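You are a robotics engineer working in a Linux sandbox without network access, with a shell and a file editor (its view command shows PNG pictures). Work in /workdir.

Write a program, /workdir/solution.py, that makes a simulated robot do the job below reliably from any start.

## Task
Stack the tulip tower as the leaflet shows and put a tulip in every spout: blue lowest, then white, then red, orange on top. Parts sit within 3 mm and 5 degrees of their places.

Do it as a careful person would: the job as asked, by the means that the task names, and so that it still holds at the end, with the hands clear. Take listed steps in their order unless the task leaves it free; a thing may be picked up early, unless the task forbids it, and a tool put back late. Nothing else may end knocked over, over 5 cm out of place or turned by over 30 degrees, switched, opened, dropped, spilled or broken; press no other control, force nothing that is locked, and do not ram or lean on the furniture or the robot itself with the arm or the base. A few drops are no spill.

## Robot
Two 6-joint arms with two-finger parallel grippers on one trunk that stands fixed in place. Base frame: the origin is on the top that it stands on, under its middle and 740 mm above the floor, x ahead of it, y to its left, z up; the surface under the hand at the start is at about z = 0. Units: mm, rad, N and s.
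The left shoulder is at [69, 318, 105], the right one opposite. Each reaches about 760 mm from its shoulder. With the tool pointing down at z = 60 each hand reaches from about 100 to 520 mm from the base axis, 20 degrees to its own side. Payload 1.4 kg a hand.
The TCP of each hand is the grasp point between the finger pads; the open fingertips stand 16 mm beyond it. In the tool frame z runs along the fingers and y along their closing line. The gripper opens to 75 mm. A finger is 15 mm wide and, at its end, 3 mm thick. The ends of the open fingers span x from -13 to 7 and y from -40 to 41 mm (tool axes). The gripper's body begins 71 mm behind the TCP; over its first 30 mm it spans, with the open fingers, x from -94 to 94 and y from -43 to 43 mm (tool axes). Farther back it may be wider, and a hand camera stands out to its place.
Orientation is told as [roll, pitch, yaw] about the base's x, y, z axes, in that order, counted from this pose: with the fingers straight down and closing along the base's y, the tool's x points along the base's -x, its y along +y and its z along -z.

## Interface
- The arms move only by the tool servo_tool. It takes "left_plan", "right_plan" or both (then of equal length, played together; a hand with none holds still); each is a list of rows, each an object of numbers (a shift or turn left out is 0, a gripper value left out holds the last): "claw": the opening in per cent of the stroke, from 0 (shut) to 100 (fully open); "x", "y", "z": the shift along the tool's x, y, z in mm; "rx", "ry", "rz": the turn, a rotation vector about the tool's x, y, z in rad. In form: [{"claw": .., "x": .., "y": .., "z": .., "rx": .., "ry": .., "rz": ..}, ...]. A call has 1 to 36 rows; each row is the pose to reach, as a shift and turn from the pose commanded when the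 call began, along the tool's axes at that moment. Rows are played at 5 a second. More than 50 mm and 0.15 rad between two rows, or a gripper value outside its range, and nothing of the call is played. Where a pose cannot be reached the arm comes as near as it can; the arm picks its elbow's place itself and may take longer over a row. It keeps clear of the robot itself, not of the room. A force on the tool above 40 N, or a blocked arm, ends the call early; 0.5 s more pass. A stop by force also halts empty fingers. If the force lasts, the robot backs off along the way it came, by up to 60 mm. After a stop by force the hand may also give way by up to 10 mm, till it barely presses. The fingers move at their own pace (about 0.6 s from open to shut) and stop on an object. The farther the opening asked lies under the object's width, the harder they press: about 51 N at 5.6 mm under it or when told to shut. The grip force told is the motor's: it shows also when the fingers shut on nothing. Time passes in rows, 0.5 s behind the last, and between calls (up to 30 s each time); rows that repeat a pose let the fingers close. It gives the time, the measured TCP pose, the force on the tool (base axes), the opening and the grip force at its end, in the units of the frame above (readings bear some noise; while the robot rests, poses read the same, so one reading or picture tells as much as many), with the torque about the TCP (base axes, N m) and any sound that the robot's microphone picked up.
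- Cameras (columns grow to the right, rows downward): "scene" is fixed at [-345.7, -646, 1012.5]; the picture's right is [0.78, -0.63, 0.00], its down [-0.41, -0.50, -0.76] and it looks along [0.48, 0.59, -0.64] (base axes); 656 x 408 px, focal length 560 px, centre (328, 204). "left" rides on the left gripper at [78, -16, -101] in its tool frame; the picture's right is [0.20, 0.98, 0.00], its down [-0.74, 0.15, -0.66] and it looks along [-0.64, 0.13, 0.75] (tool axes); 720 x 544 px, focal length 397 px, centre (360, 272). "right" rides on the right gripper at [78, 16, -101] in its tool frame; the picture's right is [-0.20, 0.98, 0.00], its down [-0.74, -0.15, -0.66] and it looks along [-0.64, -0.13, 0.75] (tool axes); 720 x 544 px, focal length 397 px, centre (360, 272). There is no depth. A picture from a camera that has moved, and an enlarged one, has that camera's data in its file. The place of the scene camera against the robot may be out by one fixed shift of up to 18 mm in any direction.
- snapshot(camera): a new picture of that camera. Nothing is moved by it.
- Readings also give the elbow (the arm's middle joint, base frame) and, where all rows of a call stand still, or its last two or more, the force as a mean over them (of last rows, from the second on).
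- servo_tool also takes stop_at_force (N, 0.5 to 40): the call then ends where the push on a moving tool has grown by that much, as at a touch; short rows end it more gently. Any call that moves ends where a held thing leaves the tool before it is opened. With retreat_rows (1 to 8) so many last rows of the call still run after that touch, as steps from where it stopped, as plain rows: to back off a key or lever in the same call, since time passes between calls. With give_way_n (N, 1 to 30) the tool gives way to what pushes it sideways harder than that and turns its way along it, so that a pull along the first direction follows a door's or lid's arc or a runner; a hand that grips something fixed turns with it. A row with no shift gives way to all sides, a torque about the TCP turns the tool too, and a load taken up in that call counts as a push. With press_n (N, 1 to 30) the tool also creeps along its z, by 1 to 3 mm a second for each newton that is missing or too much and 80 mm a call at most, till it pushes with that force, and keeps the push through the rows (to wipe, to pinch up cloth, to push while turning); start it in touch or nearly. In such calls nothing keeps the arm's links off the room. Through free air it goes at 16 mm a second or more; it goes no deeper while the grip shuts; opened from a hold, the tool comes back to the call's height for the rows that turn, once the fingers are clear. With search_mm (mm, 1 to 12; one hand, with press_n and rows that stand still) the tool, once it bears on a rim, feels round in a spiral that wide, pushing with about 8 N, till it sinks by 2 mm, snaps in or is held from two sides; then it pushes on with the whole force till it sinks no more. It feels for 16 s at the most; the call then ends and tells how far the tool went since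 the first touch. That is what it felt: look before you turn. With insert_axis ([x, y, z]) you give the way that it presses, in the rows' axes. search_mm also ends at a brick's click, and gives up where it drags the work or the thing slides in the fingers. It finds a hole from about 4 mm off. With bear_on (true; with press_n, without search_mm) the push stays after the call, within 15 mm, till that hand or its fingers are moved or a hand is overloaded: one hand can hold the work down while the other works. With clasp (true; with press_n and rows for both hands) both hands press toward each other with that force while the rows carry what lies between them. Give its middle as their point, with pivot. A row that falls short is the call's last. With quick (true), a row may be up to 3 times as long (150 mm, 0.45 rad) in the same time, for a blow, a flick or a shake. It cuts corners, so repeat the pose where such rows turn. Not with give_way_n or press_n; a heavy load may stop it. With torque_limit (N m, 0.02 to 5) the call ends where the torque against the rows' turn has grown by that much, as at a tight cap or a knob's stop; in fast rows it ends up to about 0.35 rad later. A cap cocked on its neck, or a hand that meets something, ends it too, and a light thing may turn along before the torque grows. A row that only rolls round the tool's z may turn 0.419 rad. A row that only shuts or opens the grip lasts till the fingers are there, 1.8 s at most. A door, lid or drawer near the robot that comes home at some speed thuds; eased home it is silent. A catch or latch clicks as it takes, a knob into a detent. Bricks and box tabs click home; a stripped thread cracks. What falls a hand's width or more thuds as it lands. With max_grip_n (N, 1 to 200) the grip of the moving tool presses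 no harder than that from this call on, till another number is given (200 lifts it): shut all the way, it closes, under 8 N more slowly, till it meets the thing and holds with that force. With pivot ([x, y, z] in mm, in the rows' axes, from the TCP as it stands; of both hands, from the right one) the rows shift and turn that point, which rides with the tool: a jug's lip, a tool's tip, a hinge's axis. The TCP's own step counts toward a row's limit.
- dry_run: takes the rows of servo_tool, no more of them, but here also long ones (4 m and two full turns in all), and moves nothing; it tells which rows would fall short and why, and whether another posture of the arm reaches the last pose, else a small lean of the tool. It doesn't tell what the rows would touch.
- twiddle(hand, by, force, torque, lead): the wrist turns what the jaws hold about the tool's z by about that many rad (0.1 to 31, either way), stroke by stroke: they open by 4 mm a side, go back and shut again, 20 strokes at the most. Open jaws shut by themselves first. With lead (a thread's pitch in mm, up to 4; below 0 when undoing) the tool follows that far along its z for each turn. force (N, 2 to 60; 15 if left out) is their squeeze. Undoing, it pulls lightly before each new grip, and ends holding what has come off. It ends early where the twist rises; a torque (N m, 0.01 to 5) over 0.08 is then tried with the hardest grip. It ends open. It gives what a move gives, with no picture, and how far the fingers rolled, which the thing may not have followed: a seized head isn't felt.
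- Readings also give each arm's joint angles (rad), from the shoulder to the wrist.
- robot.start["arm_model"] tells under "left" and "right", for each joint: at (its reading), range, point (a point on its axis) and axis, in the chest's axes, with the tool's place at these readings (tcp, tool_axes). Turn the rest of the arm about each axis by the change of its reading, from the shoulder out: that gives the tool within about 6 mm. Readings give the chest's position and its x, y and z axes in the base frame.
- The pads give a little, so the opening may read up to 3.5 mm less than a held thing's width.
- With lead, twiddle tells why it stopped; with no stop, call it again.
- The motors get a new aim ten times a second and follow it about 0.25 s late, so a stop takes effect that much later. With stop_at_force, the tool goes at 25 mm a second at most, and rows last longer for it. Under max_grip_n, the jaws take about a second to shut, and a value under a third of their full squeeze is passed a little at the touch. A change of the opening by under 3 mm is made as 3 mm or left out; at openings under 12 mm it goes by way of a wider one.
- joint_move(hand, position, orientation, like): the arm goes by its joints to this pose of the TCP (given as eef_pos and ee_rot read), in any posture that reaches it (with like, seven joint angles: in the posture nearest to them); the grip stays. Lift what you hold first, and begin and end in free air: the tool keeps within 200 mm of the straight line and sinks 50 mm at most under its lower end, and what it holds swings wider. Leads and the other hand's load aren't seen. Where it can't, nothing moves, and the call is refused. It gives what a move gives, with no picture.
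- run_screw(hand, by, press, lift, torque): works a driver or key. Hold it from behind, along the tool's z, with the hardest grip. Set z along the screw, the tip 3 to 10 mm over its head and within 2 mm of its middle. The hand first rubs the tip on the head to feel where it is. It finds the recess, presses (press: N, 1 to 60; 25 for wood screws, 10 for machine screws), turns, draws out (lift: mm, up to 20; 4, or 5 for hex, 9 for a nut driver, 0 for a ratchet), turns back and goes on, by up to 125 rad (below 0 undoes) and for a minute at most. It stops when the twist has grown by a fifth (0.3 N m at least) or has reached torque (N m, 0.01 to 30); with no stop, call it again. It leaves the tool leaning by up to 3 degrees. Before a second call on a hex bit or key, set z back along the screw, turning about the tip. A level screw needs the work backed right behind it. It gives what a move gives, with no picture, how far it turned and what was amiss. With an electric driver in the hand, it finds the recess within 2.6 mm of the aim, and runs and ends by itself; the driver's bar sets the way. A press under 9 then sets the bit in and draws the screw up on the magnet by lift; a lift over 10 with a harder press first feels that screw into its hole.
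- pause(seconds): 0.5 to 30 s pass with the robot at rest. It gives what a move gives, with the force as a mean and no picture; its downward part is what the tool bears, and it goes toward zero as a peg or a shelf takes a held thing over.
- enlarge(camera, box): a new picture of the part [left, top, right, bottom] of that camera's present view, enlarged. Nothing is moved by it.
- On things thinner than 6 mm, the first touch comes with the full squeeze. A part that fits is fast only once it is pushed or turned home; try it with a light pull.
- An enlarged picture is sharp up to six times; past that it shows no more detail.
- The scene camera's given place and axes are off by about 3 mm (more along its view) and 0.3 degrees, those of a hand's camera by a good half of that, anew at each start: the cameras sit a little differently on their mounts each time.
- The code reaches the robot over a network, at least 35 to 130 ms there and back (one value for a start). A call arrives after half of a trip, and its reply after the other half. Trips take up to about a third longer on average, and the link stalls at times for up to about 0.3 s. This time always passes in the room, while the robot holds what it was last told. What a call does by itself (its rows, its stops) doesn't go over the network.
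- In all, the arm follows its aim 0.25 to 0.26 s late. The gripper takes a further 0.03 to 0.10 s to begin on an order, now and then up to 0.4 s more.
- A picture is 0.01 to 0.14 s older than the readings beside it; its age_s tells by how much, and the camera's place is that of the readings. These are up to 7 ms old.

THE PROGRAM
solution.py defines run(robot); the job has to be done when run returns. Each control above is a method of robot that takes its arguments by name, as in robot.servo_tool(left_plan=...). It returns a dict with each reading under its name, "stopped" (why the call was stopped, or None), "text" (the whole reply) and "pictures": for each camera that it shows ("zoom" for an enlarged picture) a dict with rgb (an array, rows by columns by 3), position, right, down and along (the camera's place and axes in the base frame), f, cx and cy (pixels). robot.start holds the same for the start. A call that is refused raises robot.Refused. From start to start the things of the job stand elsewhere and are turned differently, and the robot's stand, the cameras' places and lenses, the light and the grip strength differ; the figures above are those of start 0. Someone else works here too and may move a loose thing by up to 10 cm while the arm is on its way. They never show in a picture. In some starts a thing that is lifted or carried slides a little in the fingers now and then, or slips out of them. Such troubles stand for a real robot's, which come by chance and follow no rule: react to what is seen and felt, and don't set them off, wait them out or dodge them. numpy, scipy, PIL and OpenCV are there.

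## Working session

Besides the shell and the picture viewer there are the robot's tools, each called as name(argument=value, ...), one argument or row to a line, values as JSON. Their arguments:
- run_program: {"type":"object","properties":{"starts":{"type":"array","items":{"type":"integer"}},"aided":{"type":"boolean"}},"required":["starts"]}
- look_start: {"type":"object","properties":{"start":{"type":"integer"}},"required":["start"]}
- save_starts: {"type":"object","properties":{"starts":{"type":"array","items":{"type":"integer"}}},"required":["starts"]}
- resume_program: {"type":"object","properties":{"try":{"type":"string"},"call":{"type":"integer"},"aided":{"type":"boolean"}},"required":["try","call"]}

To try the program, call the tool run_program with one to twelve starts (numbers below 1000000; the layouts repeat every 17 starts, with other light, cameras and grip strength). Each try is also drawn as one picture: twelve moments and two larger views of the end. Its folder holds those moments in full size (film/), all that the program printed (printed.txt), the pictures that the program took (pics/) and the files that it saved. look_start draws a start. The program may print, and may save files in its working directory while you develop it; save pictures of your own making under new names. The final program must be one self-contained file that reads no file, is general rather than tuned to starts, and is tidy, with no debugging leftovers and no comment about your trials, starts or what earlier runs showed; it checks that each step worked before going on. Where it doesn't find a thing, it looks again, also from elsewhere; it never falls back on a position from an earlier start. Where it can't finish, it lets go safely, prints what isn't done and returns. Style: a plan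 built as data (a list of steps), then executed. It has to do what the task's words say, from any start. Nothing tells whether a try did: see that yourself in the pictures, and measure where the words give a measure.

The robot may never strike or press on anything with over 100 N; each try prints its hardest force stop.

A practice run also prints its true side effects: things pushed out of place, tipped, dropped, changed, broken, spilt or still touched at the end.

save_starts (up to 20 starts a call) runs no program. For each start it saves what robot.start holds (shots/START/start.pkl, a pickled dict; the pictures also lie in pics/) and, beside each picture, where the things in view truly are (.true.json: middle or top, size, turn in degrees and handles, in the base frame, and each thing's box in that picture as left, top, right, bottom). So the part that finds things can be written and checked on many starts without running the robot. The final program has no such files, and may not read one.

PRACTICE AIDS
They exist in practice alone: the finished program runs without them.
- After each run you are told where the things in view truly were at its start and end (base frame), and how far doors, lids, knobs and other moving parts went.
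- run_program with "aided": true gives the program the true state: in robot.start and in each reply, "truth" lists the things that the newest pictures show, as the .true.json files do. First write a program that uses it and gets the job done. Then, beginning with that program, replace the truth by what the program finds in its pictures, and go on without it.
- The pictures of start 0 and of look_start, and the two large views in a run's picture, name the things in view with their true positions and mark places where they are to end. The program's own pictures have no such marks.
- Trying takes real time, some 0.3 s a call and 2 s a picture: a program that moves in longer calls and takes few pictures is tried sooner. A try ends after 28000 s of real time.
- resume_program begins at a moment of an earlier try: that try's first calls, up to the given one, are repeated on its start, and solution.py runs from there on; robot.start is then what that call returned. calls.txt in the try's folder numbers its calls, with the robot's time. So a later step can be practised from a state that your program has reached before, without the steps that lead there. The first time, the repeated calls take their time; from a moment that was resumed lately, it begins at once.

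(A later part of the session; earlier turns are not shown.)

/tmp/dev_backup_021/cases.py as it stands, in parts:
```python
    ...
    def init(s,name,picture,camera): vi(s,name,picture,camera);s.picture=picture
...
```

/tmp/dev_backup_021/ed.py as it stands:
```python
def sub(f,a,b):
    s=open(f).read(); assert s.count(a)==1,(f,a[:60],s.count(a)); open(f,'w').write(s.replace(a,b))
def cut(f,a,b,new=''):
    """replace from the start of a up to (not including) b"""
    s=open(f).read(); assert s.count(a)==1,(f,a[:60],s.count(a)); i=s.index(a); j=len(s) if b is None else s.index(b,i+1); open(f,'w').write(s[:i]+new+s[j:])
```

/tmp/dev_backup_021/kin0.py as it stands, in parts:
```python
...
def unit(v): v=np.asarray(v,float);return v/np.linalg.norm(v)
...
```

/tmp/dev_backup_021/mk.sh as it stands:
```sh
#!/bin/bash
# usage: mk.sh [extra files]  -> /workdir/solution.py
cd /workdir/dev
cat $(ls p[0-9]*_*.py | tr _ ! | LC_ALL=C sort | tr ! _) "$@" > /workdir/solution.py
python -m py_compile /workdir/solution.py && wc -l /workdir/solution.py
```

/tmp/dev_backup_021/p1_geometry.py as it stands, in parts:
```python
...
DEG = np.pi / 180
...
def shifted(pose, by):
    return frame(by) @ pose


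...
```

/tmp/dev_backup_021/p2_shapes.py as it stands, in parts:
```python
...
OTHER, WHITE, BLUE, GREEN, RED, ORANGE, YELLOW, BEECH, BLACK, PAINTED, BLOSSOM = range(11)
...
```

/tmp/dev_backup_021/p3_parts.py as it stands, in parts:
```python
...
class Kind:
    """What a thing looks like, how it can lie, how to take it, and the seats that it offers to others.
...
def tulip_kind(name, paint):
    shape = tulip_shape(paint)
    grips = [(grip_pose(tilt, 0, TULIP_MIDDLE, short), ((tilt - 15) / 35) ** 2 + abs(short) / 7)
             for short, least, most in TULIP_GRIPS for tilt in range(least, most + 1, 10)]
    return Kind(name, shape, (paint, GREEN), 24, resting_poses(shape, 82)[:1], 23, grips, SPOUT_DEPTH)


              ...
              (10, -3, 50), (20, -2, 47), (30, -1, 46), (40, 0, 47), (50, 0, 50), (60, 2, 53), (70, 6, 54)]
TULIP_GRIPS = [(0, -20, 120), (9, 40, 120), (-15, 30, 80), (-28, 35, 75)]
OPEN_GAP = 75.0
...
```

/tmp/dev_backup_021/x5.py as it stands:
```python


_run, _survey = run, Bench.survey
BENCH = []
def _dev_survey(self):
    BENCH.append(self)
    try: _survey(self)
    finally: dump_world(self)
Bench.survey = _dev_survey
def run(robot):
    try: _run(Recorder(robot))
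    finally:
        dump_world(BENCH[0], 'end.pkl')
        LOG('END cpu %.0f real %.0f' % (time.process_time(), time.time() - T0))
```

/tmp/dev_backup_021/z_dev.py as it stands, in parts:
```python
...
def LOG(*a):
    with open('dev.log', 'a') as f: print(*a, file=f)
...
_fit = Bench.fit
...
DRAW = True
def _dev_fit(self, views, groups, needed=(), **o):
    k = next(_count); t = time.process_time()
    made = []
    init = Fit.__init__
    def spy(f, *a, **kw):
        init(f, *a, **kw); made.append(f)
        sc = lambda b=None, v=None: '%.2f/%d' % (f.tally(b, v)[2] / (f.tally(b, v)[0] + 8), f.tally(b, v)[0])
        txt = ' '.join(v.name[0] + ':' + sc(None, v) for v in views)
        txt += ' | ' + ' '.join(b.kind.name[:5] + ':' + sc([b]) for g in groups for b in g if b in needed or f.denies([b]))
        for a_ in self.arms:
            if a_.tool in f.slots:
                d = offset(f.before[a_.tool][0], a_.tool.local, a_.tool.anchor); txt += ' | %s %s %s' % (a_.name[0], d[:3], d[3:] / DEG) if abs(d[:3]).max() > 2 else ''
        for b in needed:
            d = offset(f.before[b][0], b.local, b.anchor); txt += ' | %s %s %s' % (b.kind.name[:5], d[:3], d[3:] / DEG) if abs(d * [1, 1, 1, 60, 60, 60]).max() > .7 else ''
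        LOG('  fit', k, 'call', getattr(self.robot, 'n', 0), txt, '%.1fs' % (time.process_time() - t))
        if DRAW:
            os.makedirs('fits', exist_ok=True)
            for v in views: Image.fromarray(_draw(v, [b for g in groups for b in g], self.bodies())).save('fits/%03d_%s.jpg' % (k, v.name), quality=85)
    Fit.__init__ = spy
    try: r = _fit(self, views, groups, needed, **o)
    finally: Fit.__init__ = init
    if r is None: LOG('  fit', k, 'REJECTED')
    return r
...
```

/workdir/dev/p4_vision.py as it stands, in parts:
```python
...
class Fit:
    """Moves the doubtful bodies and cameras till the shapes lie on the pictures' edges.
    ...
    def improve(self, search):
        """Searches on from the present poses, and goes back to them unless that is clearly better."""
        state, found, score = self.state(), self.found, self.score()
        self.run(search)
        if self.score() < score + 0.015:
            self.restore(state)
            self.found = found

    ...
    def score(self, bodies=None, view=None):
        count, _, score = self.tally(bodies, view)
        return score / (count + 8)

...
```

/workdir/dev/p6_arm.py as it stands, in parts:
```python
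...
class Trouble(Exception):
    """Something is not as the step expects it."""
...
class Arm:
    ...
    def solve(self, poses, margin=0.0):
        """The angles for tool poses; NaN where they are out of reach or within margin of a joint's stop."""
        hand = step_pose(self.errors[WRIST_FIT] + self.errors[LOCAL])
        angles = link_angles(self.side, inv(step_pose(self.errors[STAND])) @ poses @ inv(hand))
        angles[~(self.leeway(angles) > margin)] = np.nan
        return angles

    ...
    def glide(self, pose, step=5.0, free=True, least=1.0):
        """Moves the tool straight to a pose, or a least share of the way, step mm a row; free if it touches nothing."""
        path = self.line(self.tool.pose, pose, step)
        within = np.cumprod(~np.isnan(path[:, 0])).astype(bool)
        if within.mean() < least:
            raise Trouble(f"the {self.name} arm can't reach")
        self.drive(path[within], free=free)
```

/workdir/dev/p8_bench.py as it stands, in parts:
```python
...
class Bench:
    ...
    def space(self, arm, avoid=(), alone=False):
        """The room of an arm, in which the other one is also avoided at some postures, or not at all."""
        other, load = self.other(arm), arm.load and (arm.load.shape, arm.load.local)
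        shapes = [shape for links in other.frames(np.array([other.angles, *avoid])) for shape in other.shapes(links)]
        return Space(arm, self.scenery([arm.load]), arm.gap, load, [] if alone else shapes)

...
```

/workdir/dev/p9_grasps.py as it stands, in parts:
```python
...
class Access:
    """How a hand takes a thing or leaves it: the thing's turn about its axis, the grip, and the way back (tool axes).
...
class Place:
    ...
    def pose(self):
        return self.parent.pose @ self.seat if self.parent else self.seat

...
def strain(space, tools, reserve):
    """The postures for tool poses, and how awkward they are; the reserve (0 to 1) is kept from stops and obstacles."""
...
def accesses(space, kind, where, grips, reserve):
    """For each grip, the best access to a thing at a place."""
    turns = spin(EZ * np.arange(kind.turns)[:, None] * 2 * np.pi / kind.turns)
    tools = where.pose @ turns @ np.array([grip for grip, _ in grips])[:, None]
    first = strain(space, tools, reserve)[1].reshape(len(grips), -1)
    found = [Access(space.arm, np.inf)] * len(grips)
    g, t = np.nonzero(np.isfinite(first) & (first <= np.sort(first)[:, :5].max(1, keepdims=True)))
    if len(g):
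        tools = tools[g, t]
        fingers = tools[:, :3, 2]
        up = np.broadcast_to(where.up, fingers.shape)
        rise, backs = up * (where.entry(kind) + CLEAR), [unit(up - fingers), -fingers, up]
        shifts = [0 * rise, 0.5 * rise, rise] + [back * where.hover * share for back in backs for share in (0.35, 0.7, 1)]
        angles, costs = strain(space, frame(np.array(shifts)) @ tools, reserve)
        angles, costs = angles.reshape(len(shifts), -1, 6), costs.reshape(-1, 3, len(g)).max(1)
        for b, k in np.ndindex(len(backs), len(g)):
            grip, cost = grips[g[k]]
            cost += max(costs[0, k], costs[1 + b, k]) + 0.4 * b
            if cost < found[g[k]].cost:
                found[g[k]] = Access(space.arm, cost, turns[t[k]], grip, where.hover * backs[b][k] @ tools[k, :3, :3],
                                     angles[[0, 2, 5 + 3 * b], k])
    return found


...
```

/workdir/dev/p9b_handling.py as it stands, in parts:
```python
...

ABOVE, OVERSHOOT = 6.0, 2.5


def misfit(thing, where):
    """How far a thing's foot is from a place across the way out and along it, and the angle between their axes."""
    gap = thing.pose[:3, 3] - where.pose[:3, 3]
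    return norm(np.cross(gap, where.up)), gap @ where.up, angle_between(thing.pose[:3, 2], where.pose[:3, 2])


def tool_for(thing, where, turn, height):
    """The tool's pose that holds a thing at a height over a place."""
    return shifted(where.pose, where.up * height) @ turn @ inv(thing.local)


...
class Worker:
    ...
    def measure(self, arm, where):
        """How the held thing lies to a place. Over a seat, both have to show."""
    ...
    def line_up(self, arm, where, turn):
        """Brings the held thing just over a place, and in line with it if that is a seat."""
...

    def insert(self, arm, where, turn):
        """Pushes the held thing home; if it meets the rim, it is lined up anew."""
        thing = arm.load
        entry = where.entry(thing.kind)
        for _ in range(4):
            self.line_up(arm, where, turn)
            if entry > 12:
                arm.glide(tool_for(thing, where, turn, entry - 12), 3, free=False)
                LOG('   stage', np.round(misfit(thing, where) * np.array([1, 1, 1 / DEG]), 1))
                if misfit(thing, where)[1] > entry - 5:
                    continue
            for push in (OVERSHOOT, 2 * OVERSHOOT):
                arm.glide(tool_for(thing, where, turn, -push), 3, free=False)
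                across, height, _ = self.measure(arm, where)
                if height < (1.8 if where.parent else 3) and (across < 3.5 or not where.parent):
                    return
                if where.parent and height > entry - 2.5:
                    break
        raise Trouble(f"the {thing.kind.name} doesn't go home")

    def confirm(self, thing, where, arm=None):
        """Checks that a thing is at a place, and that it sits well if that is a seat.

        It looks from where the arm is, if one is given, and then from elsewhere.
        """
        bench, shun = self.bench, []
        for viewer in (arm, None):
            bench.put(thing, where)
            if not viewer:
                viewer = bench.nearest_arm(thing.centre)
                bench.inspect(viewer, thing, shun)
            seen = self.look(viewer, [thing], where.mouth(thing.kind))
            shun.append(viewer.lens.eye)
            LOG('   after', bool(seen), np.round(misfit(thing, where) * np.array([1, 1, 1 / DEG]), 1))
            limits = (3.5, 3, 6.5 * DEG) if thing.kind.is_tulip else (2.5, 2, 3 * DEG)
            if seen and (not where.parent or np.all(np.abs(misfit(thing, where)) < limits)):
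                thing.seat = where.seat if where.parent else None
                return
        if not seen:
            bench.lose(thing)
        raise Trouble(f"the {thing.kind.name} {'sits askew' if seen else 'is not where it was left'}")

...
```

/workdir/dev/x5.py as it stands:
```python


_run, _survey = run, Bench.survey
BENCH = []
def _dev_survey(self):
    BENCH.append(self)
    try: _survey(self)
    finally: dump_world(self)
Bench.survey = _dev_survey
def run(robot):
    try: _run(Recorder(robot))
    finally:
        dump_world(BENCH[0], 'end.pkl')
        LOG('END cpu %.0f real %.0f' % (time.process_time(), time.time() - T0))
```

```bash
cd /workdir/runs; for d in 020_start6 020_start8 021_start2 021_start3 021_start9 021_start7; do echo $d; grep "ITEM\|misfit\|after\|stage" $d/dev.log | awk '/ITEM/{printf "\n%s %s %s:",$2,$3,$4} /stage/{s=1;next} /misfit/{if(s){printf " %s", $0}} /after/{printf " %s",$0;s=0}' | grep tulip | sed 's/misfit//g; s/  */ /g; s/after True//' | awk -F: '{printf "%s |", $2}'; echo; done; cat ../dev/f5.py
```

```text
020_start6
 [1.4 0.3 0.9] after [ 1.3 -0.3 3.5] | [ 0.6 -0.4 0.4] after [ 1.3 -0.4 3.9] | [ 0.5 -0.1 0.3] after [1.1 0.1 3.8] | [1.1 0.3 0.1] after [0.4 0.3 3.8] | [ 1.5 -0.9 0.3] after [ 0.8 -0.9 3.9] | | | [ 0.7 -1.4 0.3] after [ 1.1 -0.8 3.6] | [ 1.4 -1.2 0.6] after [ 0.9 -0.9 3.5] | [ 0.8 -1.6 0.3] after [ 0.8 -1.1 3.5] | [ 1.3 -0.6 1. ] after [ 0.4 -0.7 3.2] | [0.8 0. 0.8] after [0.9 0.2 4. ] | [ 0.8 -0.2 0.3] after [ 0.9 -0.1 4. ] | | [0.5 0.2 0.6] after [0.9 0.1 4.4] | [ 0.9 -1.1 0.4] after [ 1.2 -0.7 3.8] |
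020_start8
 [0.7 4.1 1. ] [0.9 1.4 1. ] after [1.4 0.2 3.5] | [0.4 0. 0.6] after [ 1. -0.6 3.5] | [ 0.7 -0.1 0.4] after [ 1. -0.4 3.5] | [ 0.6 -0.7 0.3] after [ 0.1 -1.4 2.3] | [ 0.9 -0.1 0.4] after [ 0.6 -1.4 3.4] | after [ 0.8 -2.1 2.8] | [ 0.8 -0.1 0.4] after [ 1.1 -1.3 3.8] | [ 0.7 -0.6 0.2] after [ 1.8 -1.9 4.1] | after [ 0.2 -0.2 1.7] | [ 1.6 -1.8 0.9] after [ 1.2 -1.2 3.7] | [ 0.9 -0.7 0.5] after [ 0.9 -0.8 3.5] | [0.9 0.1 1. ] after [ 1.1 -0.4 4.2] | [ 0.6 -0.3 0.4] after [ 0.8 -0.3 3.7] | [ 4.5 37.1 1.8] [ 0.6 36.3 0.7] [ 2.8 -2.7 1.1] after [ 0.9 -1.2 3.1] | [ 0.3 -0.5 0.5] after [ 0.4 -0.4 2.1] |
021_start2
 [0.3 0.2 0.2]  [0.8 0.2 3.8] | [ 0.5 -0.2 0.9]  [ 0.9 -0.4 2.8] | [0.5 0.2 1.2]  [1.1 0.1 3.9] | [4.8 4.5 1.7] [ 4.9 -0.5 1.3] [ 4.6 32.9 3.1] [ 1. 34.3 2.3] [ 0.8 -2.7 1.2]  [1.7 0.3 4.3] | [ 0.1 -0.1 1.1]  [1.4 0.5 2.8] | [ 0.8 -1.3 0.4]  [ 0.8 -1.4 3.5] | [ 1. -1.1 1.3]  [ 1.1 -1.1 4.1] | [ 2.8 -0.2 0.8]  [ 1.3 -0. 4.4] | [1.1 0.4 0.4]  [ 0.7 -0.8 3.2] | [ 0.9 -0.1 0.6]  [ 1. -0.1 4. ] | [0.8 0.1 2. ]  [ 1. -0. 4.2] | [ 2. -2.3 0.6]  [ 1.3 -1. 3.7] | [ 0.1 -0.5 0.7]  [ 0.3 -1. 1.4] |
021_start3
 [ 0.4 -0.5 0.3]  [ 1.1 -0.1 4.1] | [ 0.4 -0.3 0.4]  [ 1.1 -0.3 3.9] | [0.7 0.3 0.4]  [ 0.9 -0.2 4. ] | [ 0.9 -0.1 0.6]  [0.7 0.1 3.9] | [ 1.1 -1.2 0.4]  [ 1.1 -1.2 4. ] | [ 0.6 -0.8 0.5]  [ 1.1 -1.3 3.6] | [ 0.7 -1.6 0.8]  [ 0.8 -1.1 3.5] | [ 0.9 -0.8 0.4]  [ 0.9 -0.3 4.2] | [1.2 0.2 0.8]  [1.1 0.1 3.9] | [ 0.5 -0.1 0.6]  [ 0.9 -0. 3.5] | [ 0.8 -0.6 0.8]  [ 0.9 -0.4 4. ] | [ 0.7 -0.2 0.3]  [ 1. -0.1 4.1] | [0.6 0.2 0.3]  [0.5 0.3 3. ] |
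021_start9
 [ 0.4 -0.1 0.8]  [ 1.3 -0.5 4.2] | [ 1. -0.3 0.2]  [ 0.6 -0.3 3.8] | [ 0.6 -0.5 0.6]  [ 1.2 -0.3 4.3] | [0.6 0.2 0.3]  [0.8 0.2 3.7] | [ 0.9 -1.1 0.7]  [ 0.8 -1.3 4. ] | [ 0.6 -0.9 0.2]  [ 1.7 -1.1 4.3] | [ 0.3 -1. 0.5]  [ 1.6 -1.4 4.5] | [ 0.5 -0.6 0.5]  [ 1.5 -0.9 4.4] | [ 1.2 -0. 1. ]  [ 0.6 -0.3 3.5] | [0.8 0.2 1.1]  [0.9 0.2 4. ] | [ 0.7 -0.3 0.6]  [ 0.9 -0.5 4. ] | [ 0.2 -0.3 0.5]  [ 1.1 -0.4 4.3] | [ 0.5 -0.6 0.3]  [ 0.9 -0.8 3. ] |
021_start7
 [ 0.9 -0. 0.7]  [ 1.2 -0.1 3.7] | [ 1. -0. 0.3]  [0.7 0. 3.6] | [2.5 0.6 0.9]  [0.5 1.8 3. ] | [0.1 1.9 0.6] [0.7 0.3 0.5]  [ 0.9 -0.1 4.4] | [ 1.2 -0.3 1.8]  [ 0.8 -0.2 3.3] | [1.1 1.8 3.4] [ 0.6 -0.9 0.3]  [ 1.2 -0.8 4.1] | [ 0.5 -0.8 1.9]  [0.8 1.6 5.3] | [1. 0.6 0.1]  [ 0.5 -0.4 4. ] | [ 1.4 -0.1 0.4]  [ 0.3 -0.1 3.5] | [0.9 0.1 1.4]  [0.8 0.5 4.2] | [ 0.5 -0.4 0.5]  [ 1. -0.6 3.7] | | [13.7 24.2 1.4] [19.4 24.2 3.2] [ 2.1 34.9 0.3] [ 0.5 35.8 0.2] [15.2 23.9 1.4] [18.8 23.9 4.2] [ 0.8 34.4 0.1] [0.2 0.3 0. ]  [ 0.8 -0.1 4.7] | | [ 0.7 -0.5 0.4]  [ 0.6 -0.2 2.4] | | [ 0.7 -0.4 0.3]  [ 1. -0.3 3.1] |
from cs import *
import sys
for d in sys.argv[1:]:
    rows={};print(d)
    for c in cases(d):
        th=c['things'];names=[t[0] for t in th]
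        if len(c['views'])<3 or 'spire' not in names: continue
        sp=th[names.index('spire')]
        if sp[5] is None or c['stack'][1]!='confirm': continue
        b,views,groups,needed=restore(d,c)
        for k in (LARGE,MEDIUM,SMALL,SPIRE): t=b.all(k)[0];t.play=spread((1.5,1.5,.3),(.1,.1,1.2))
        r=b.fit(views,groups,needed,[])
        if not r: continue
        P=b.all(PLINTH)[0].pose;off=[(b.all(k)[0].pose@np.r_[0,0,30,1]-P[:,3])[:2] for k in (LARGE,MEDIUM,SMALL,SPIRE)]
        n=needed[0];print(c['k'],n.kind.name[:5],np.round(-n.pose[:2,2]/.6,1),'|',*[o.round(1) for o in off])
```

```bash
cd /workdir/dev; export OMP_NUM_THREADS=1 OPENBLAS_NUM_THREADS=1; cat > /tmp/e2.py <<'EOF'
from ed import *
sub('p3_parts.py','''             for short, least, most in TULIP_GRIPS for tilt in range(least, most + 1, 10)]
    return Kind(name, shape, (paint, GREEN), 24,''','''             for short, tilts in TULIP_GRIPS.items() for tilt in tilts]
    return Kind(name, shape, (paint, GREEN), 72,''')
sub('p3_parts.py','''TULIP_GRIPS = [(0, -20, 120), (9, 40, 120), (-15, 30, 80), (-28, 35, 75)]''',
'''TULIP_GRIPS = {0: range(-20, 121, 10), 9: range(40, 121, 10), -15: range(30, 81, 10), -28: range(35, 71, 5),
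               -40: range(45, 71, 5)}''')
sub('p9_grasps.py','''    first = strain(space, tools, reserve)[1].reshape(len(grips), -1)
    found = [Access(space.arm, np.inf)] * len(grips)
    g, t = np.nonzero(np.isfinite(first) & (first <= np.sort(first)[:, :5].max(1, keepdims=True)))
''','''    tried = ~np.isnan(space.arm.solve(tools, 0.04 * reserve)[:, 0]).reshape(len(grips), -1)
    tried &= np.cumsum(tried, 1) % (tried.sum(1, keepdims=True) // 25 + 1) == 0
    first, found = np.full(tried.shape, np.inf), [Access(space.arm, np.inf)] * len(grips)
    if tried.any():
        first[tried] = strain(space, tools[tried], reserve)[1]
    g, t = np.nonzero(np.isfinite(first) & (first <= np.sort(first)[:, :7].max(1, keepdims=True)))
''')
cut('p9b_handling.py','    def insert(self','    def confirm(self','''    def insert(self, arm, where, turn):
        """Pushes the held thing home; if it meets the rim, it is lined up anew.

        A hand that presses down creeps outward, so china is drawn a little inward meanwhile.
        """
        thing = arm.load
        entry, pushes = where.entry(thing.kind), TULIP_PUSHES if thing.kind.is_tulip else CHINA_PUSHES
        inward = unit((arm.shoulder - where.pose[:3, 3]) * (1, 1, 0)) * (not thing.kind.is_tulip)
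        for _ in range(4):
            self.line_up(arm, where, turn)
            if entry > 12:
                arm.glide(tool_for(thing, where, turn, entry - 12), 3, free=False)
                LOG('   stage', np.round(misfit(thing, where) * np.array([1, 1, 1 / DEG]), 1))
                if misfit(thing, where)[1] > entry - 5:
                    continue
            for push, drop in zip(pushes, (3, 12)):
                arm.glide(shifted(tool_for(thing, where, turn, -push), inward), 3, free=False, least=0.5)
                across, height, _ = self.measure(arm, where)
                if (-3.5 < height < 1.8 and across < 3.5) if where.parent else height < drop:
                    return
                if where.parent and not -3.5 < height < entry - 2.5:
                    break
        raise Trouble(f"the {thing.kind.name} doesn't go home")

''')
sub('p9b_handling.py','ABOVE, OVERSHOOT = 6.0, 2.5\n','ABOVE = 6.0\nCHINA_PUSHES, TULIP_PUSHES = (2.5, 5), (1.5, 4)\n')
EOF
PYTHONPATH=. python /tmp/e2.py; ls -d ../runs/*/world.pkl | tr '\n' ' '; (timeout 570 python t7.py ../runs/021_start7 ../runs/021_start2 ../runs/021_start3 > /tmp/g5a.txt & timeout 570 python t7.py ../runs/021_start9 ../runs/020_start6 ../runs/020_start8 > /tmp/g5b.txt; wait); cat /tmp/g5?.txt
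```

```text
../runs/016_start0/world.pkl ../runs/016_start7/world.pkl ../runs/017_start0/world.pkl ../runs/017_start1/world.pkl ../runs/017_start2/world.pkl ../runs/017_start22/world.pkl ../runs/017_start3/world.pkl ../runs/017_start38/world.pkl ../runs/017_start6/world.pkl ../runs/017_start7/world.pkl ../runs/017_start8/world.pkl ../runs/018_start1/world.pkl ../runs/018_start6/world.pkl ../runs/019_start1/world.pkl ../runs/019_start22/world.pkl ../runs/019_start6/world.pkl ../runs/019_start8/world.pkl ../runs/020_start1/world.pkl ../runs/020_start22/world.pkl ../runs/020_start6/world.pkl ../runs/020_start8/world.pkl ../runs/021_start0/world.pkl ../runs/021_start2/world.pkl ../runs/021_start27/world.pkl ../runs/021_start3/world.pkl ../runs/021_start7/world.pkl ../runs/021_start9/world.pkl 7 [244. 296.] L10:1+1 L30:0+0 >smatL-50:18+16 L40:1+0 >spitL24:0+0 L40:0+4 L50:3+6 L50:3+1 R40:3+1 R20:2+0 L45d:8+12 L60:5+2 R50:3+1 R20:2+0 L50d:7+15 L70:8+3 R50:1+1 R30:0+0 L60:2+6 27s
2 [284. 276.] L20:2+0 L20:0+0 L30:0+0 >spitR16:0+0 L40:0+4 L50:4+1 L30:1+1 R40:3+1 R20:2+0 L50:3+3 L60:2+2 R50:3+2 R20:2+0 L50:3+5 L70:3+3 R60:2+2 R30:0+0 L60:2+2 28s
3 [341.  37.] R20:0+0 L30:0+1 L40:2+1 L48:1+5 L40:2+1 R30:2+1 R20:2+0 L20:0+0 R40:3+2 L50:3+2 R10:1+0 L20:1+0 L50:1+3 R40:1+2 R10:0+0 L20:0+0 R60:3+2 24s
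9 [328. 148.] R30:0+0 L30:1+0 L30:0+0 L32:7+6 R40:2+1 L40:2+1 L20:0+0 R20:2+0 R40:3+2 L50:3+1 L10:1+0 R20:2+0 L60:2+2 R50:1+2 L20:0+0 R20:0+0 L60:2+2 25s
6 [328. 167.] R30:0+2 L20:0+0 L30:1+0 L40:0+5 R40:2+1 L40:2+1 L20:0+0 R20:2+0 R40:2+2 L50:3+1 L10:1+0 R20:2+0 L60:2+2 R50:1+2 L20:0+0 R20:0+0 L60:2+2 24s
8 [322. 247.] L20:0+0 L20:0+0 L20:12+11 L32:1+4 R50:4+1 L50:3+1 L20:2+1 R20:2+0 L60:2+2 R50:3+2 L30:2+1 R20:2+0 L70:3+3 R60:2+2 L30:1+1 R20:0+0 L60:2+2 25s
```

```bash
cd /workdir/dev; cat > /tmp/e3.py <<'EOF'
from ed import *
sub('z_dev.py','''    init = Fit.__init__
    def spy(f, *a, **kw):
        init(f, *a, **kw); made.append(f)
''','''    init, improve = Fit.__init__, Fit.improve
    if getattr(init, 'spy', 0): init, improve = init.spy
    outer = Fit.__init__, Fit.improve
    def spy(f, *a, **kw):
        init(f, *a, **kw); made.append(f); tell(f)
    def spy2(f, s):
        old = f.score(); improve(f, s)
        if f.score() != old: tell(f, 'WIDER')
    spy.spy = init, improve
    def tell(f, tag=''):
''')
sub('z_dev.py',"""'%.1fs' % (time.process_time() - t))
        if DRAW""","""'%.1fs' % (time.process_time() - t), tag)
        if DRAW""")
sub('z_dev.py','''    Fit.__init__ = spy
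    try: r = _fit(self, views, groups, needed, **o)
    finally: Fit.__init__ = init''','''    Fit.__init__, Fit.improve = spy, spy2
    try: r = _fit(self, views, groups, needed, *o)
    finally: Fit.__init__, Fit.improve = outer''')
sub('z_dev.py','def _dev_fit(self, views, groups, needed=(), **o):','def _dev_fit(self, views, groups, needed=(), *o):')
EOF
PYTHONPATH=. python /tmp/e3.py; ./mk.sh z_dev.py x5.py; df -h /workdir | tail -1; du -sh /workdir/runs
```

```text
2258 /workdir/solution.py
/dev/vda        252G  6.2G   75G   8% /
4.7G	/workdir/runs
```

run_program(
  starts=[0,27,38,28,47,67],
)

```text
start 0: the program ran to its end; ended at 1069 s after 674 calls; force stops 0; side effects: none; picture: runs/022_start0/film.png
truly, at the start (base frame, mm): large tower tier middle [140.0, 34.0, 29.0], turned -172.0 degrees; medium tower tier middle [432.0, 218.0, 29.0], turned -9.0 degrees; small tower tier middle [513.0, 347.0, 29.0], turned -11.0 degrees; tower spire middle [331.0, 260.0, 35.0], turned 34.0 degrees; blue wooden tulip middle [198.0, 406.0, 66.0], turned -60.0 degrees; blue wooden tulip middle [273.0, -85.0, 66.0], turned -77.0 degrees; blue wooden tulip middle [301.0, 412.0, 66.0], turned -60.0 degrees; blue wooden tulip middle [238.0, -140.0, 66.0], turned -77.0 degrees; white wooden tulip middle [261.0, 389.0, 66.0], turned -60.0 degrees; white wooden tulip middle [183.0, -105.0, 66.0], turned -77.0 degrees; white wooden tulip middle [318.0, 475.0, 66.0], turned -60.0 degrees; white wooden tulip middle [328.0, -119.0, 66.0], turned -77.0 degrees; red wooden tulip middle [278.0, 452.0, 66.0], turned -60.0 degrees; red wooden tulip middle [189.0, -151.0, 66.0], turned -77.0 degrees; red wooden tulip middle [341.0, 435.0, 66.0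], turned -60.0 degrees; red wooden tulip middle [228.0, -95.0, 66.0], turned -77.0 degrees
truly, at the end (base frame, mm): large tower tier middle [290.0, 150.0, 80.0], turned -90.0 degrees; medium tower tier middle [289.0, 150.0, 130.0], turned 0.0 degrees; small tower tier middle [289.0, 150.0, 180.0], turned 1.0 degrees; tower spire middle [288.0, 151.0, 236.0], turned 1.0 degrees; blue wooden tulip middle [346.0, 207.0, 117.0], turned -129.0 degrees; blue wooden tulip middle [233.0, 93.0, 118.0], turned -17.0 degrees; blue wooden tulip middle [233.0, 207.0, 117.0], turned -94.0 degrees; blue wooden tulip middle [347.0, 93.0, 117.0], turned -83.0 degrees; white wooden tulip middle [236.0, 202.0, 167.0], turned -83.0 degrees; white wooden tulip middle [343.0, 97.0, 167.0], turned -117.0 degrees; white wooden tulip middle [342.0, 203.0, 167.0], turned -71.0 degrees; white wooden tulip middle [237.0, 96.0, 167.0], turned 7.0 degrees; red wooden tulip middle [239.0, 199.0, 217.0], turned -117.0 degrees; red wooden tulip middle [240.0, 100.0, 217.0], turned -54.0 degrees; red wooden tulip middle [337.0, 200.0, 217.0], turned -96.0 degrees; red wooden tulip middle [338.0, 101.0, 217.0], turned -50.0 degrees
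Trying again, as the left arm stopped: stopped in row 9 (left hand): the held thing left the tool; the commanded pose is now the measured one.
The tower is stacked, with a tulip in every spout.

start 27: the program ran to its end; ended at 1027 s after 621 calls; force stops 0; side effects: none; picture: runs/022_start27/film.png
truly, at the start (base frame, mm): large tower tier middle [267.0, -217.0, 29.0], turned -83.0 degrees; medium tower tier middle [449.0, 87.0, 29.0], turned -66.0 degrees; small tower tier middle [170.0, 71.0, 29.0], turned -4.0 degrees; tower spire middle [369.0, -200.0, 35.0], turned -29.0 degrees; blue wooden tulip middle [371.0, 284.0, 66.0], turned -60.0 degrees; blue wooden tulip middle [412.0, -383.0, 66.0], turned -82.0 degrees; blue wooden tulip middle [473.0, 290.0, 66.0], turned -60.0 degrees; blue wooden tulip middle [373.0, -434.0, 66.0], turned -82.0 degrees; white wooden tulip middle [434.0, 267.0, 66.0], turned -60.0 degrees; white wooden tulip middle [321.0, -395.0, 66.0], turned -82.0 degrees; white wooden tulip middle [490.0, 353.0, 66.0], turned -60.0 degrees; white wooden tulip middle [464.0, -421.0, 66.0], turned -82.0 degrees; red wooden tulip middle [452.0, 325.0, 65.0], turned -78.0 degrees; red wooden tulip middle [322.0, -441.0, 66.0], turned -82.0 degrees; red wooden tulip middle [513.0, 313.0, 66.0], turned -60.0 degrees; red wooden tulip middle [366.0, -385.0, 65.0], turned -66.0 degrees
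truly, at the end (base frame, mm): large tower tier middle [340.0, -49.0, 80.0], turned -90.0 degrees; medium tower tier middle [341.0, -49.0, 130.0], turned -90.0 degrees; small tower tier middle [342.0, -49.0, 180.0], turned -89.0 degrees; tower spire middle [342.0, -49.0, 236.0], turned -89.0 degrees; blue wooden tulip middle [398.0, 8.0, 117.0], turned -63.0 degrees; blue wooden tulip middle [398.0, -106.0, 117.0], turned -84.0 degrees; blue wooden tulip middle [284.0, 8.0, 117.0], turned -50.0 degrees; blue wooden tulip middle [284.0, -107.0, 117.0], turned -55.0 degrees; white wooden tulip middle [288.0, 4.0, 167.0], turned -92.0 degrees; white wooden tulip middle [395.0, -101.0, 167.0], turned -83.0 degrees; white wooden tulip middle [394.0, 4.0, 167.0], turned -141.0 degrees; white wooden tulip middle [289.0, -102.0, 167.0], turned -17.0 degrees; red wooden tulip middle [291.0, -1.0, 217.0], turned -144.0 degrees; red wooden tulip middle [392.0, -97.0, 217.0], turned 13.0 degrees; red wooden tulip middle [390.0, 1.0, 217.0], turned -95.0 degrees; red wooden tulip middle [294.0, -99.0, 217.0], turned -21.0 degrees
The tower is stacked, with a tulip in every spout.

start 38: the program ran to its end; ended at 1134 s after 695 calls; force stops 0; side effects: none; picture: runs/022_start38/film.png
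truly, at the start (base frame, mm): large tower tier middle [335.0, 100.0, 29.0], turned 0.0 degrees; medium tower tier middle [479.0, 275.0, 29.0], turned 149.0 degrees; small tower tier middle [222.0, 417.0, 29.0], turned -164.0 degrees; tower spire middle [479.0, 90.0, 35.0], turned -101.0 degrees; blue wooden tulip middle [244.0, 576.0, 66.0], turned -87.0 degrees; blue wooden tulip middle [309.0, -42.0, 66.0], turned -118.0 degrees; blue wooden tulip middle [339.0, 535.0, 66.0], turned -87.0 degrees; blue wooden tulip middle [247.0, -61.0, 66.0], turned -118.0 degrees; white wooden tulip middle [293.0, 532.0, 66.0], turned -87.0 degrees; white wooden tulip middle [227.0, 1.0, 66.0], turned -118.0 degrees; white wooden tulip middle [382.0, 583.0, 66.0], turned -87.0 degrees; white wooden tulip middle [328.0, -104.0, 66.0], turned -118.0 degrees; red wooden tulip middle [336.0, 581.0, 66.0], turned -87.0 degrees; red wooden tulip middle [202.0, -37.0, 66.0], turned -118.0 degrees; red wooden tulip middle [384.0, 537.0, 66.0], turned -87.0 degrees; red wooden tulip middle [268.0, -20.0, 66.0], turned -118.0 degrees
truly, at the end (base frame, mm): large tower tier middle [341.0, 251.0, 80.0], turned 0.0 degrees; medium tower tier middle [341.0, 251.0, 130.0], turned -179.0 degrees; small tower tier middle [341.0, 251.0, 180.0], turned -178.0 degrees; tower spire middle [341.0, 252.0, 236.0], turned -87.0 degrees; blue wooden tulip middle [398.0, 308.0, 117.0], turned -97.0 degrees; blue wooden tulip middle [284.0, 308.0, 117.0], turned -50.0 degrees; blue wooden tulip middle [284.0, 193.0, 117.0], turned -174.0 degrees; blue wooden tulip middle [398.0, 194.0, 117.0], turned -117.0 degrees; white wooden tulip middle [394.0, 305.0, 167.0], turned -140.0 degrees; white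 wooden tulip middle [289.0, 198.0, 167.0], turned -160.0 degrees; white wooden tulip middle [287.0, 303.0, 167.0], turned -83.0 degrees; white wooden tulip middle [395.0, 199.0, 167.0], turned -118.0 degrees; red wooden tulip middle [290.0, 298.0, 217.0], turned -86.0 degrees; red wooden tulip middle [392.0, 205.0, 217.0], turned -131.0 degrees; red wooden tulip middle [388.0, 302.0, 217.0], turned -94.0 degrees; red wooden tulip middle [294.0, 201.0, 217.0], turned -94.0 degrees
The tower is stacked, with a tulip in every spout.

start 28: the program ran to its end; ended at 1104 s after 651 calls; force stops 0; side effects: none; picture: runs/022_start28/film.png
truly, at the start (base frame, mm): large tower tier middle [183.0, -41.0, 29.0], turned -93.0 degrees; medium tower tier middle [339.0, 197.0, 29.0], turned 2.0 degrees; small tower tier middle [163.0, 119.0, 29.0], turned -69.0 degrees; tower spire middle [457.0, -58.0, 35.0], turned 78.0 degrees; blue wooden tulip middle [323.0, 407.0, 66.0], turned -85.0 degrees; blue wooden tulip middle [457.0, -225.0, 66.0], turned -121.0 degrees; blue wooden tulip middle [419.0, 369.0, 66.0], turned -85.0 degrees; blue wooden tulip middle [389.0, -238.0, 66.0], turned -122.0 degrees; white wooden tulip middle [373.0, 365.0, 66.0], turned -85.0 degrees; white wooden tulip middle [378.0, -178.0, 66.0], turned -121.0 degrees; white wooden tulip middle [461.0, 419.0, 66.0], turned -85.0 degrees; white wooden tulip middle [473.0, -288.0, 66.0], turned -121.0 degrees; red wooden tulip middle [415.0, 415.0, 66.0], turned -85.0 degrees; red wooden tulip middle [350.0, -215.0, 66.0], turned -121.0 degrees; red wooden tulip middle [418.0, -202.0, 66.0], turned -121.0 degrees; orange wooden tulip middle [492.0, -246.0, 66.0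], turned -121.0 degrees
truly, at the end (base frame, mm): large tower tier middle [341.0, 49.0, 80.0], turned 0.0 degrees; medium tower tier middle [342.0, 50.0, 130.0], turned 0.0 degrees; small tower tier middle [342.0, 50.0, 180.0], turned -90.0 degrees; tower spire middle [342.0, 50.0, 236.0], turned 180.0 degrees; blue wooden tulip middle [398.0, 106.0, 117.0], turned -97.0 degrees; blue wooden tulip middle [283.0, -7.0, 117.0], turned -35.0 degrees; blue wooden tulip middle [284.0, 107.0, 117.0], turned -125.0 degrees; blue wooden tulip middle [398.0, -8.0, 117.0], turned -88.0 degrees; white wooden tulip middle [289.0, 103.0, 167.0], turned -94.0 degrees; white wooden tulip middle [289.0, -4.0, 167.0], turned -127.0 degrees; white wooden tulip middle [395.0, 102.0, 167.0], turned -63.0 degrees; white wooden tulip middle [394.0, -4.0, 167.0], turned -125.0 degrees; red wooden tulip middle [293.0, 99.0, 217.0], turned -143.0 degrees; red wooden tulip middle [391.0, 0.0, 217.0], turned -95.0 degrees; red wooden tulip middle [392.0, 99.0, 217.0], turned 178.0 degrees; red wooden tulip middle [293.0, 1.0, 217.0], turned -75.0 degrees
The tower is stacked, with a tulip in every spout.

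start 47: the program ran to its end; ended at 1240 s after 808 calls; force stops 0; side effects: none; picture: runs/022_start47/film.png
truly, at the start (base frame, mm): large tower tier middle [252.0, 33.0, 29.0], turned -9.0 degrees; medium tower tier middle [372.0, 356.0, 29.0], turned -46.0 degrees; small tower tier middle [190.0, 384.0, 29.0], turned -168.0 degrees; tower spire middle [176.0, -80.0, 35.0], turned -92.0 degrees; blue wooden tulip middle [284.0, 544.0, 66.0], turned -84.0 degrees; blue wooden tulip middle [338.0, -77.0, 66.0], turned -75.0 degrees; blue wooden tulip middle [380.0, 508.0, 66.0], turned -84.0 degrees; blue wooden tulip middle [306.0, -134.0, 66.0], turned -75.0 degrees; white wooden tulip middle [334.0, 503.0, 66.0], turned -84.0 degrees; white wooden tulip middle [249.0, -102.0, 66.0], turned -75.0 degrees; white wooden tulip middle [421.0, 559.0, 66.0], turned -84.0 degrees; white wooden tulip middle [395.0, -110.0, 66.0], turned -75.0 degrees; red wooden tulip middle [375.0, 554.0, 66.0], turned -84.0 degrees; red wooden tulip middle [257.0, -147.0, 66.0], turned -75.0 degrees; red wooden tulip middle [426.0, 513.0, 66.0], turned -84.0 degrees; red wooden tulip middle [294.0, -90.0, 66.0], turned -75.0 degrees
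truly, at the end (base frame, mm): large tower tier middle [290.0, 201.0, 80.0], turned 90.0 degrees; medium tower tier middle [290.0, 201.0, 130.0], turned -1.0 degrees; small tower tier middle [291.0, 201.0, 180.0], turned -178.0 degrees; tower spire middle [291.0, 202.0, 236.0], turned 2.0 degrees; blue wooden tulip middle [348.0, 257.0, 117.0], turned -97.0 degrees; blue wooden tulip middle [233.0, 144.0, 118.0], turned -17.0 degrees; blue wooden tulip middle [234.0, 258.0, 117.0], turned -51.0 degrees; blue wooden tulip middle [347.0, 144.0, 117.0], turned -84.0 degrees; white wooden tulip middle [238.0, 255.0, 167.0], turned -93.0 degrees; white wooden tulip middle [343.0, 147.0, 167.0], turned -7.0 degrees; white wooden tulip middle [344.0, 253.0, 167.0], turned -72.0 degrees; white wooden tulip middle [237.0, 149.0, 167.0], turned -28.0 degrees; red wooden tulip middle [240.0, 249.0, 217.0], turned -91.0 degrees; red wooden tulip middle [341.0, 154.0, 217.0], turned -49.0 degrees; red wooden tulip middle [338.0, 252.0, 217.0], turned -95.0 degrees; red wooden tulip middle [243.0, 151.0, 217.0], turned -33.0 degrees
Trying again, as the white tulip doesn't go home.
The tower is stacked, with a tulip in every spout.

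start 67: the program ran to its end; ended at 1622 s after 937 calls; force stops 0; side effects: none; picture: runs/022_start67/film.png
truly, at the start (base frame, mm): large tower tier middle [193.0, 206.0, 29.0], turned 67.0 degrees; medium tower tier middle [477.0, 352.0, 29.0], turned -115.0 degrees; small tower tier middle [529.0, 605.0, 29.0], turned 114.0 degrees; tower spire middle [298.0, 148.0, 35.0], turned 158.0 degrees; blue wooden tulip middle [225.0, 440.0, 66.0], turned -70.0 degrees; blue wooden tulip middle [329.0, -53.0, 66.0], turned -121.0 degrees; blue wooden tulip middle [327.0, 429.0, 66.0], turned -70.0 degrees; blue wooden tulip middle [266.0, -69.0, 66.0], turned -121.0 degrees; white wooden tulip middle [284.0, 413.0, 66.0], turned -70.0 degrees; white wooden tulip middle [250.0, -5.0, 66.0], turned -121.0 degrees; white wooden tulip middle [355.0, 488.0, 66.0], turned -70.0 degrees; white wooden tulip middle [344.0, -116.0, 66.0], turned -121.0 degrees; red wooden tulip middle [311.0, 472.0, 66.0], turned -70.0 degrees; red wooden tulip middle [222.0, -42.0, 66.0], turned -121.0 degrees; red wooden tulip middle [370.0, 445.0, 66.0], turned -70.0 degrees; red wooden tulip middle [289.0, -29.0, 66.0], turned -121.0 degrees
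truly, at the end (base frame, mm): large tower tier middle [341.0, 251.0, 80.0], turned 90.0 degrees; medium tower tier middle [341.0, 251.0, 130.0], turned -91.0 degrees; small tower tier middle [341.0, 250.0, 180.0], turned 90.0 degrees; tower spire middle [340.0, 250.0, 236.0], turned -180.0 degrees; blue wooden tulip middle [284.0, 308.0, 117.0], turned -50.0 degrees; blue wooden tulip middle [398.0, 307.0, 117.0], turned -63.0 degrees; blue wooden tulip middle [283.0, 194.0, 117.0], turned 177.0 degrees; blue wooden tulip middle [398.0, 194.0, 117.0], turned -145.0 degrees; white wooden tulip middle [288.0, 304.0, 167.0], turned -85.0 degrees; white wooden tulip middle [393.0, 196.0, 167.0], turned -96.0 degrees; white wooden tulip middle [287.0, 198.0, 167.0], turned -174.0 degrees; white wooden tulip middle [395.0, 302.0, 167.0], turned -4.0 degrees; red wooden tulip middle [390.0, 202.0, 217.0], turned -117.0 degrees; red wooden tulip middle [291.0, 299.0, 217.0], turned -40.0 degrees; red wooden tulip middle [389.0, 300.0, 217.0], turned -87.0 degrees; red wooden tulip middle [292.0, 201.0, 217.0], turned -89.0 degrees
Trying again, as a white tulip is missing.
Trying again, as a red tulip is missing.
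Trying again, as a red tulip is missing.
Trying again, as a red tulip is missing.
Trying again, as a red tulip is missing.
Trying again, as a red tulip is missing.
Trying again, as a red tulip is missing.
Trying again, as a orange tulip is missing.
Trying again, as a orange tulip is missing.
Trying again, as a orange tulip is missing.
Trying again, as a orange tulip is missing.
The tower is stacked, with a tulip in every spout.
```

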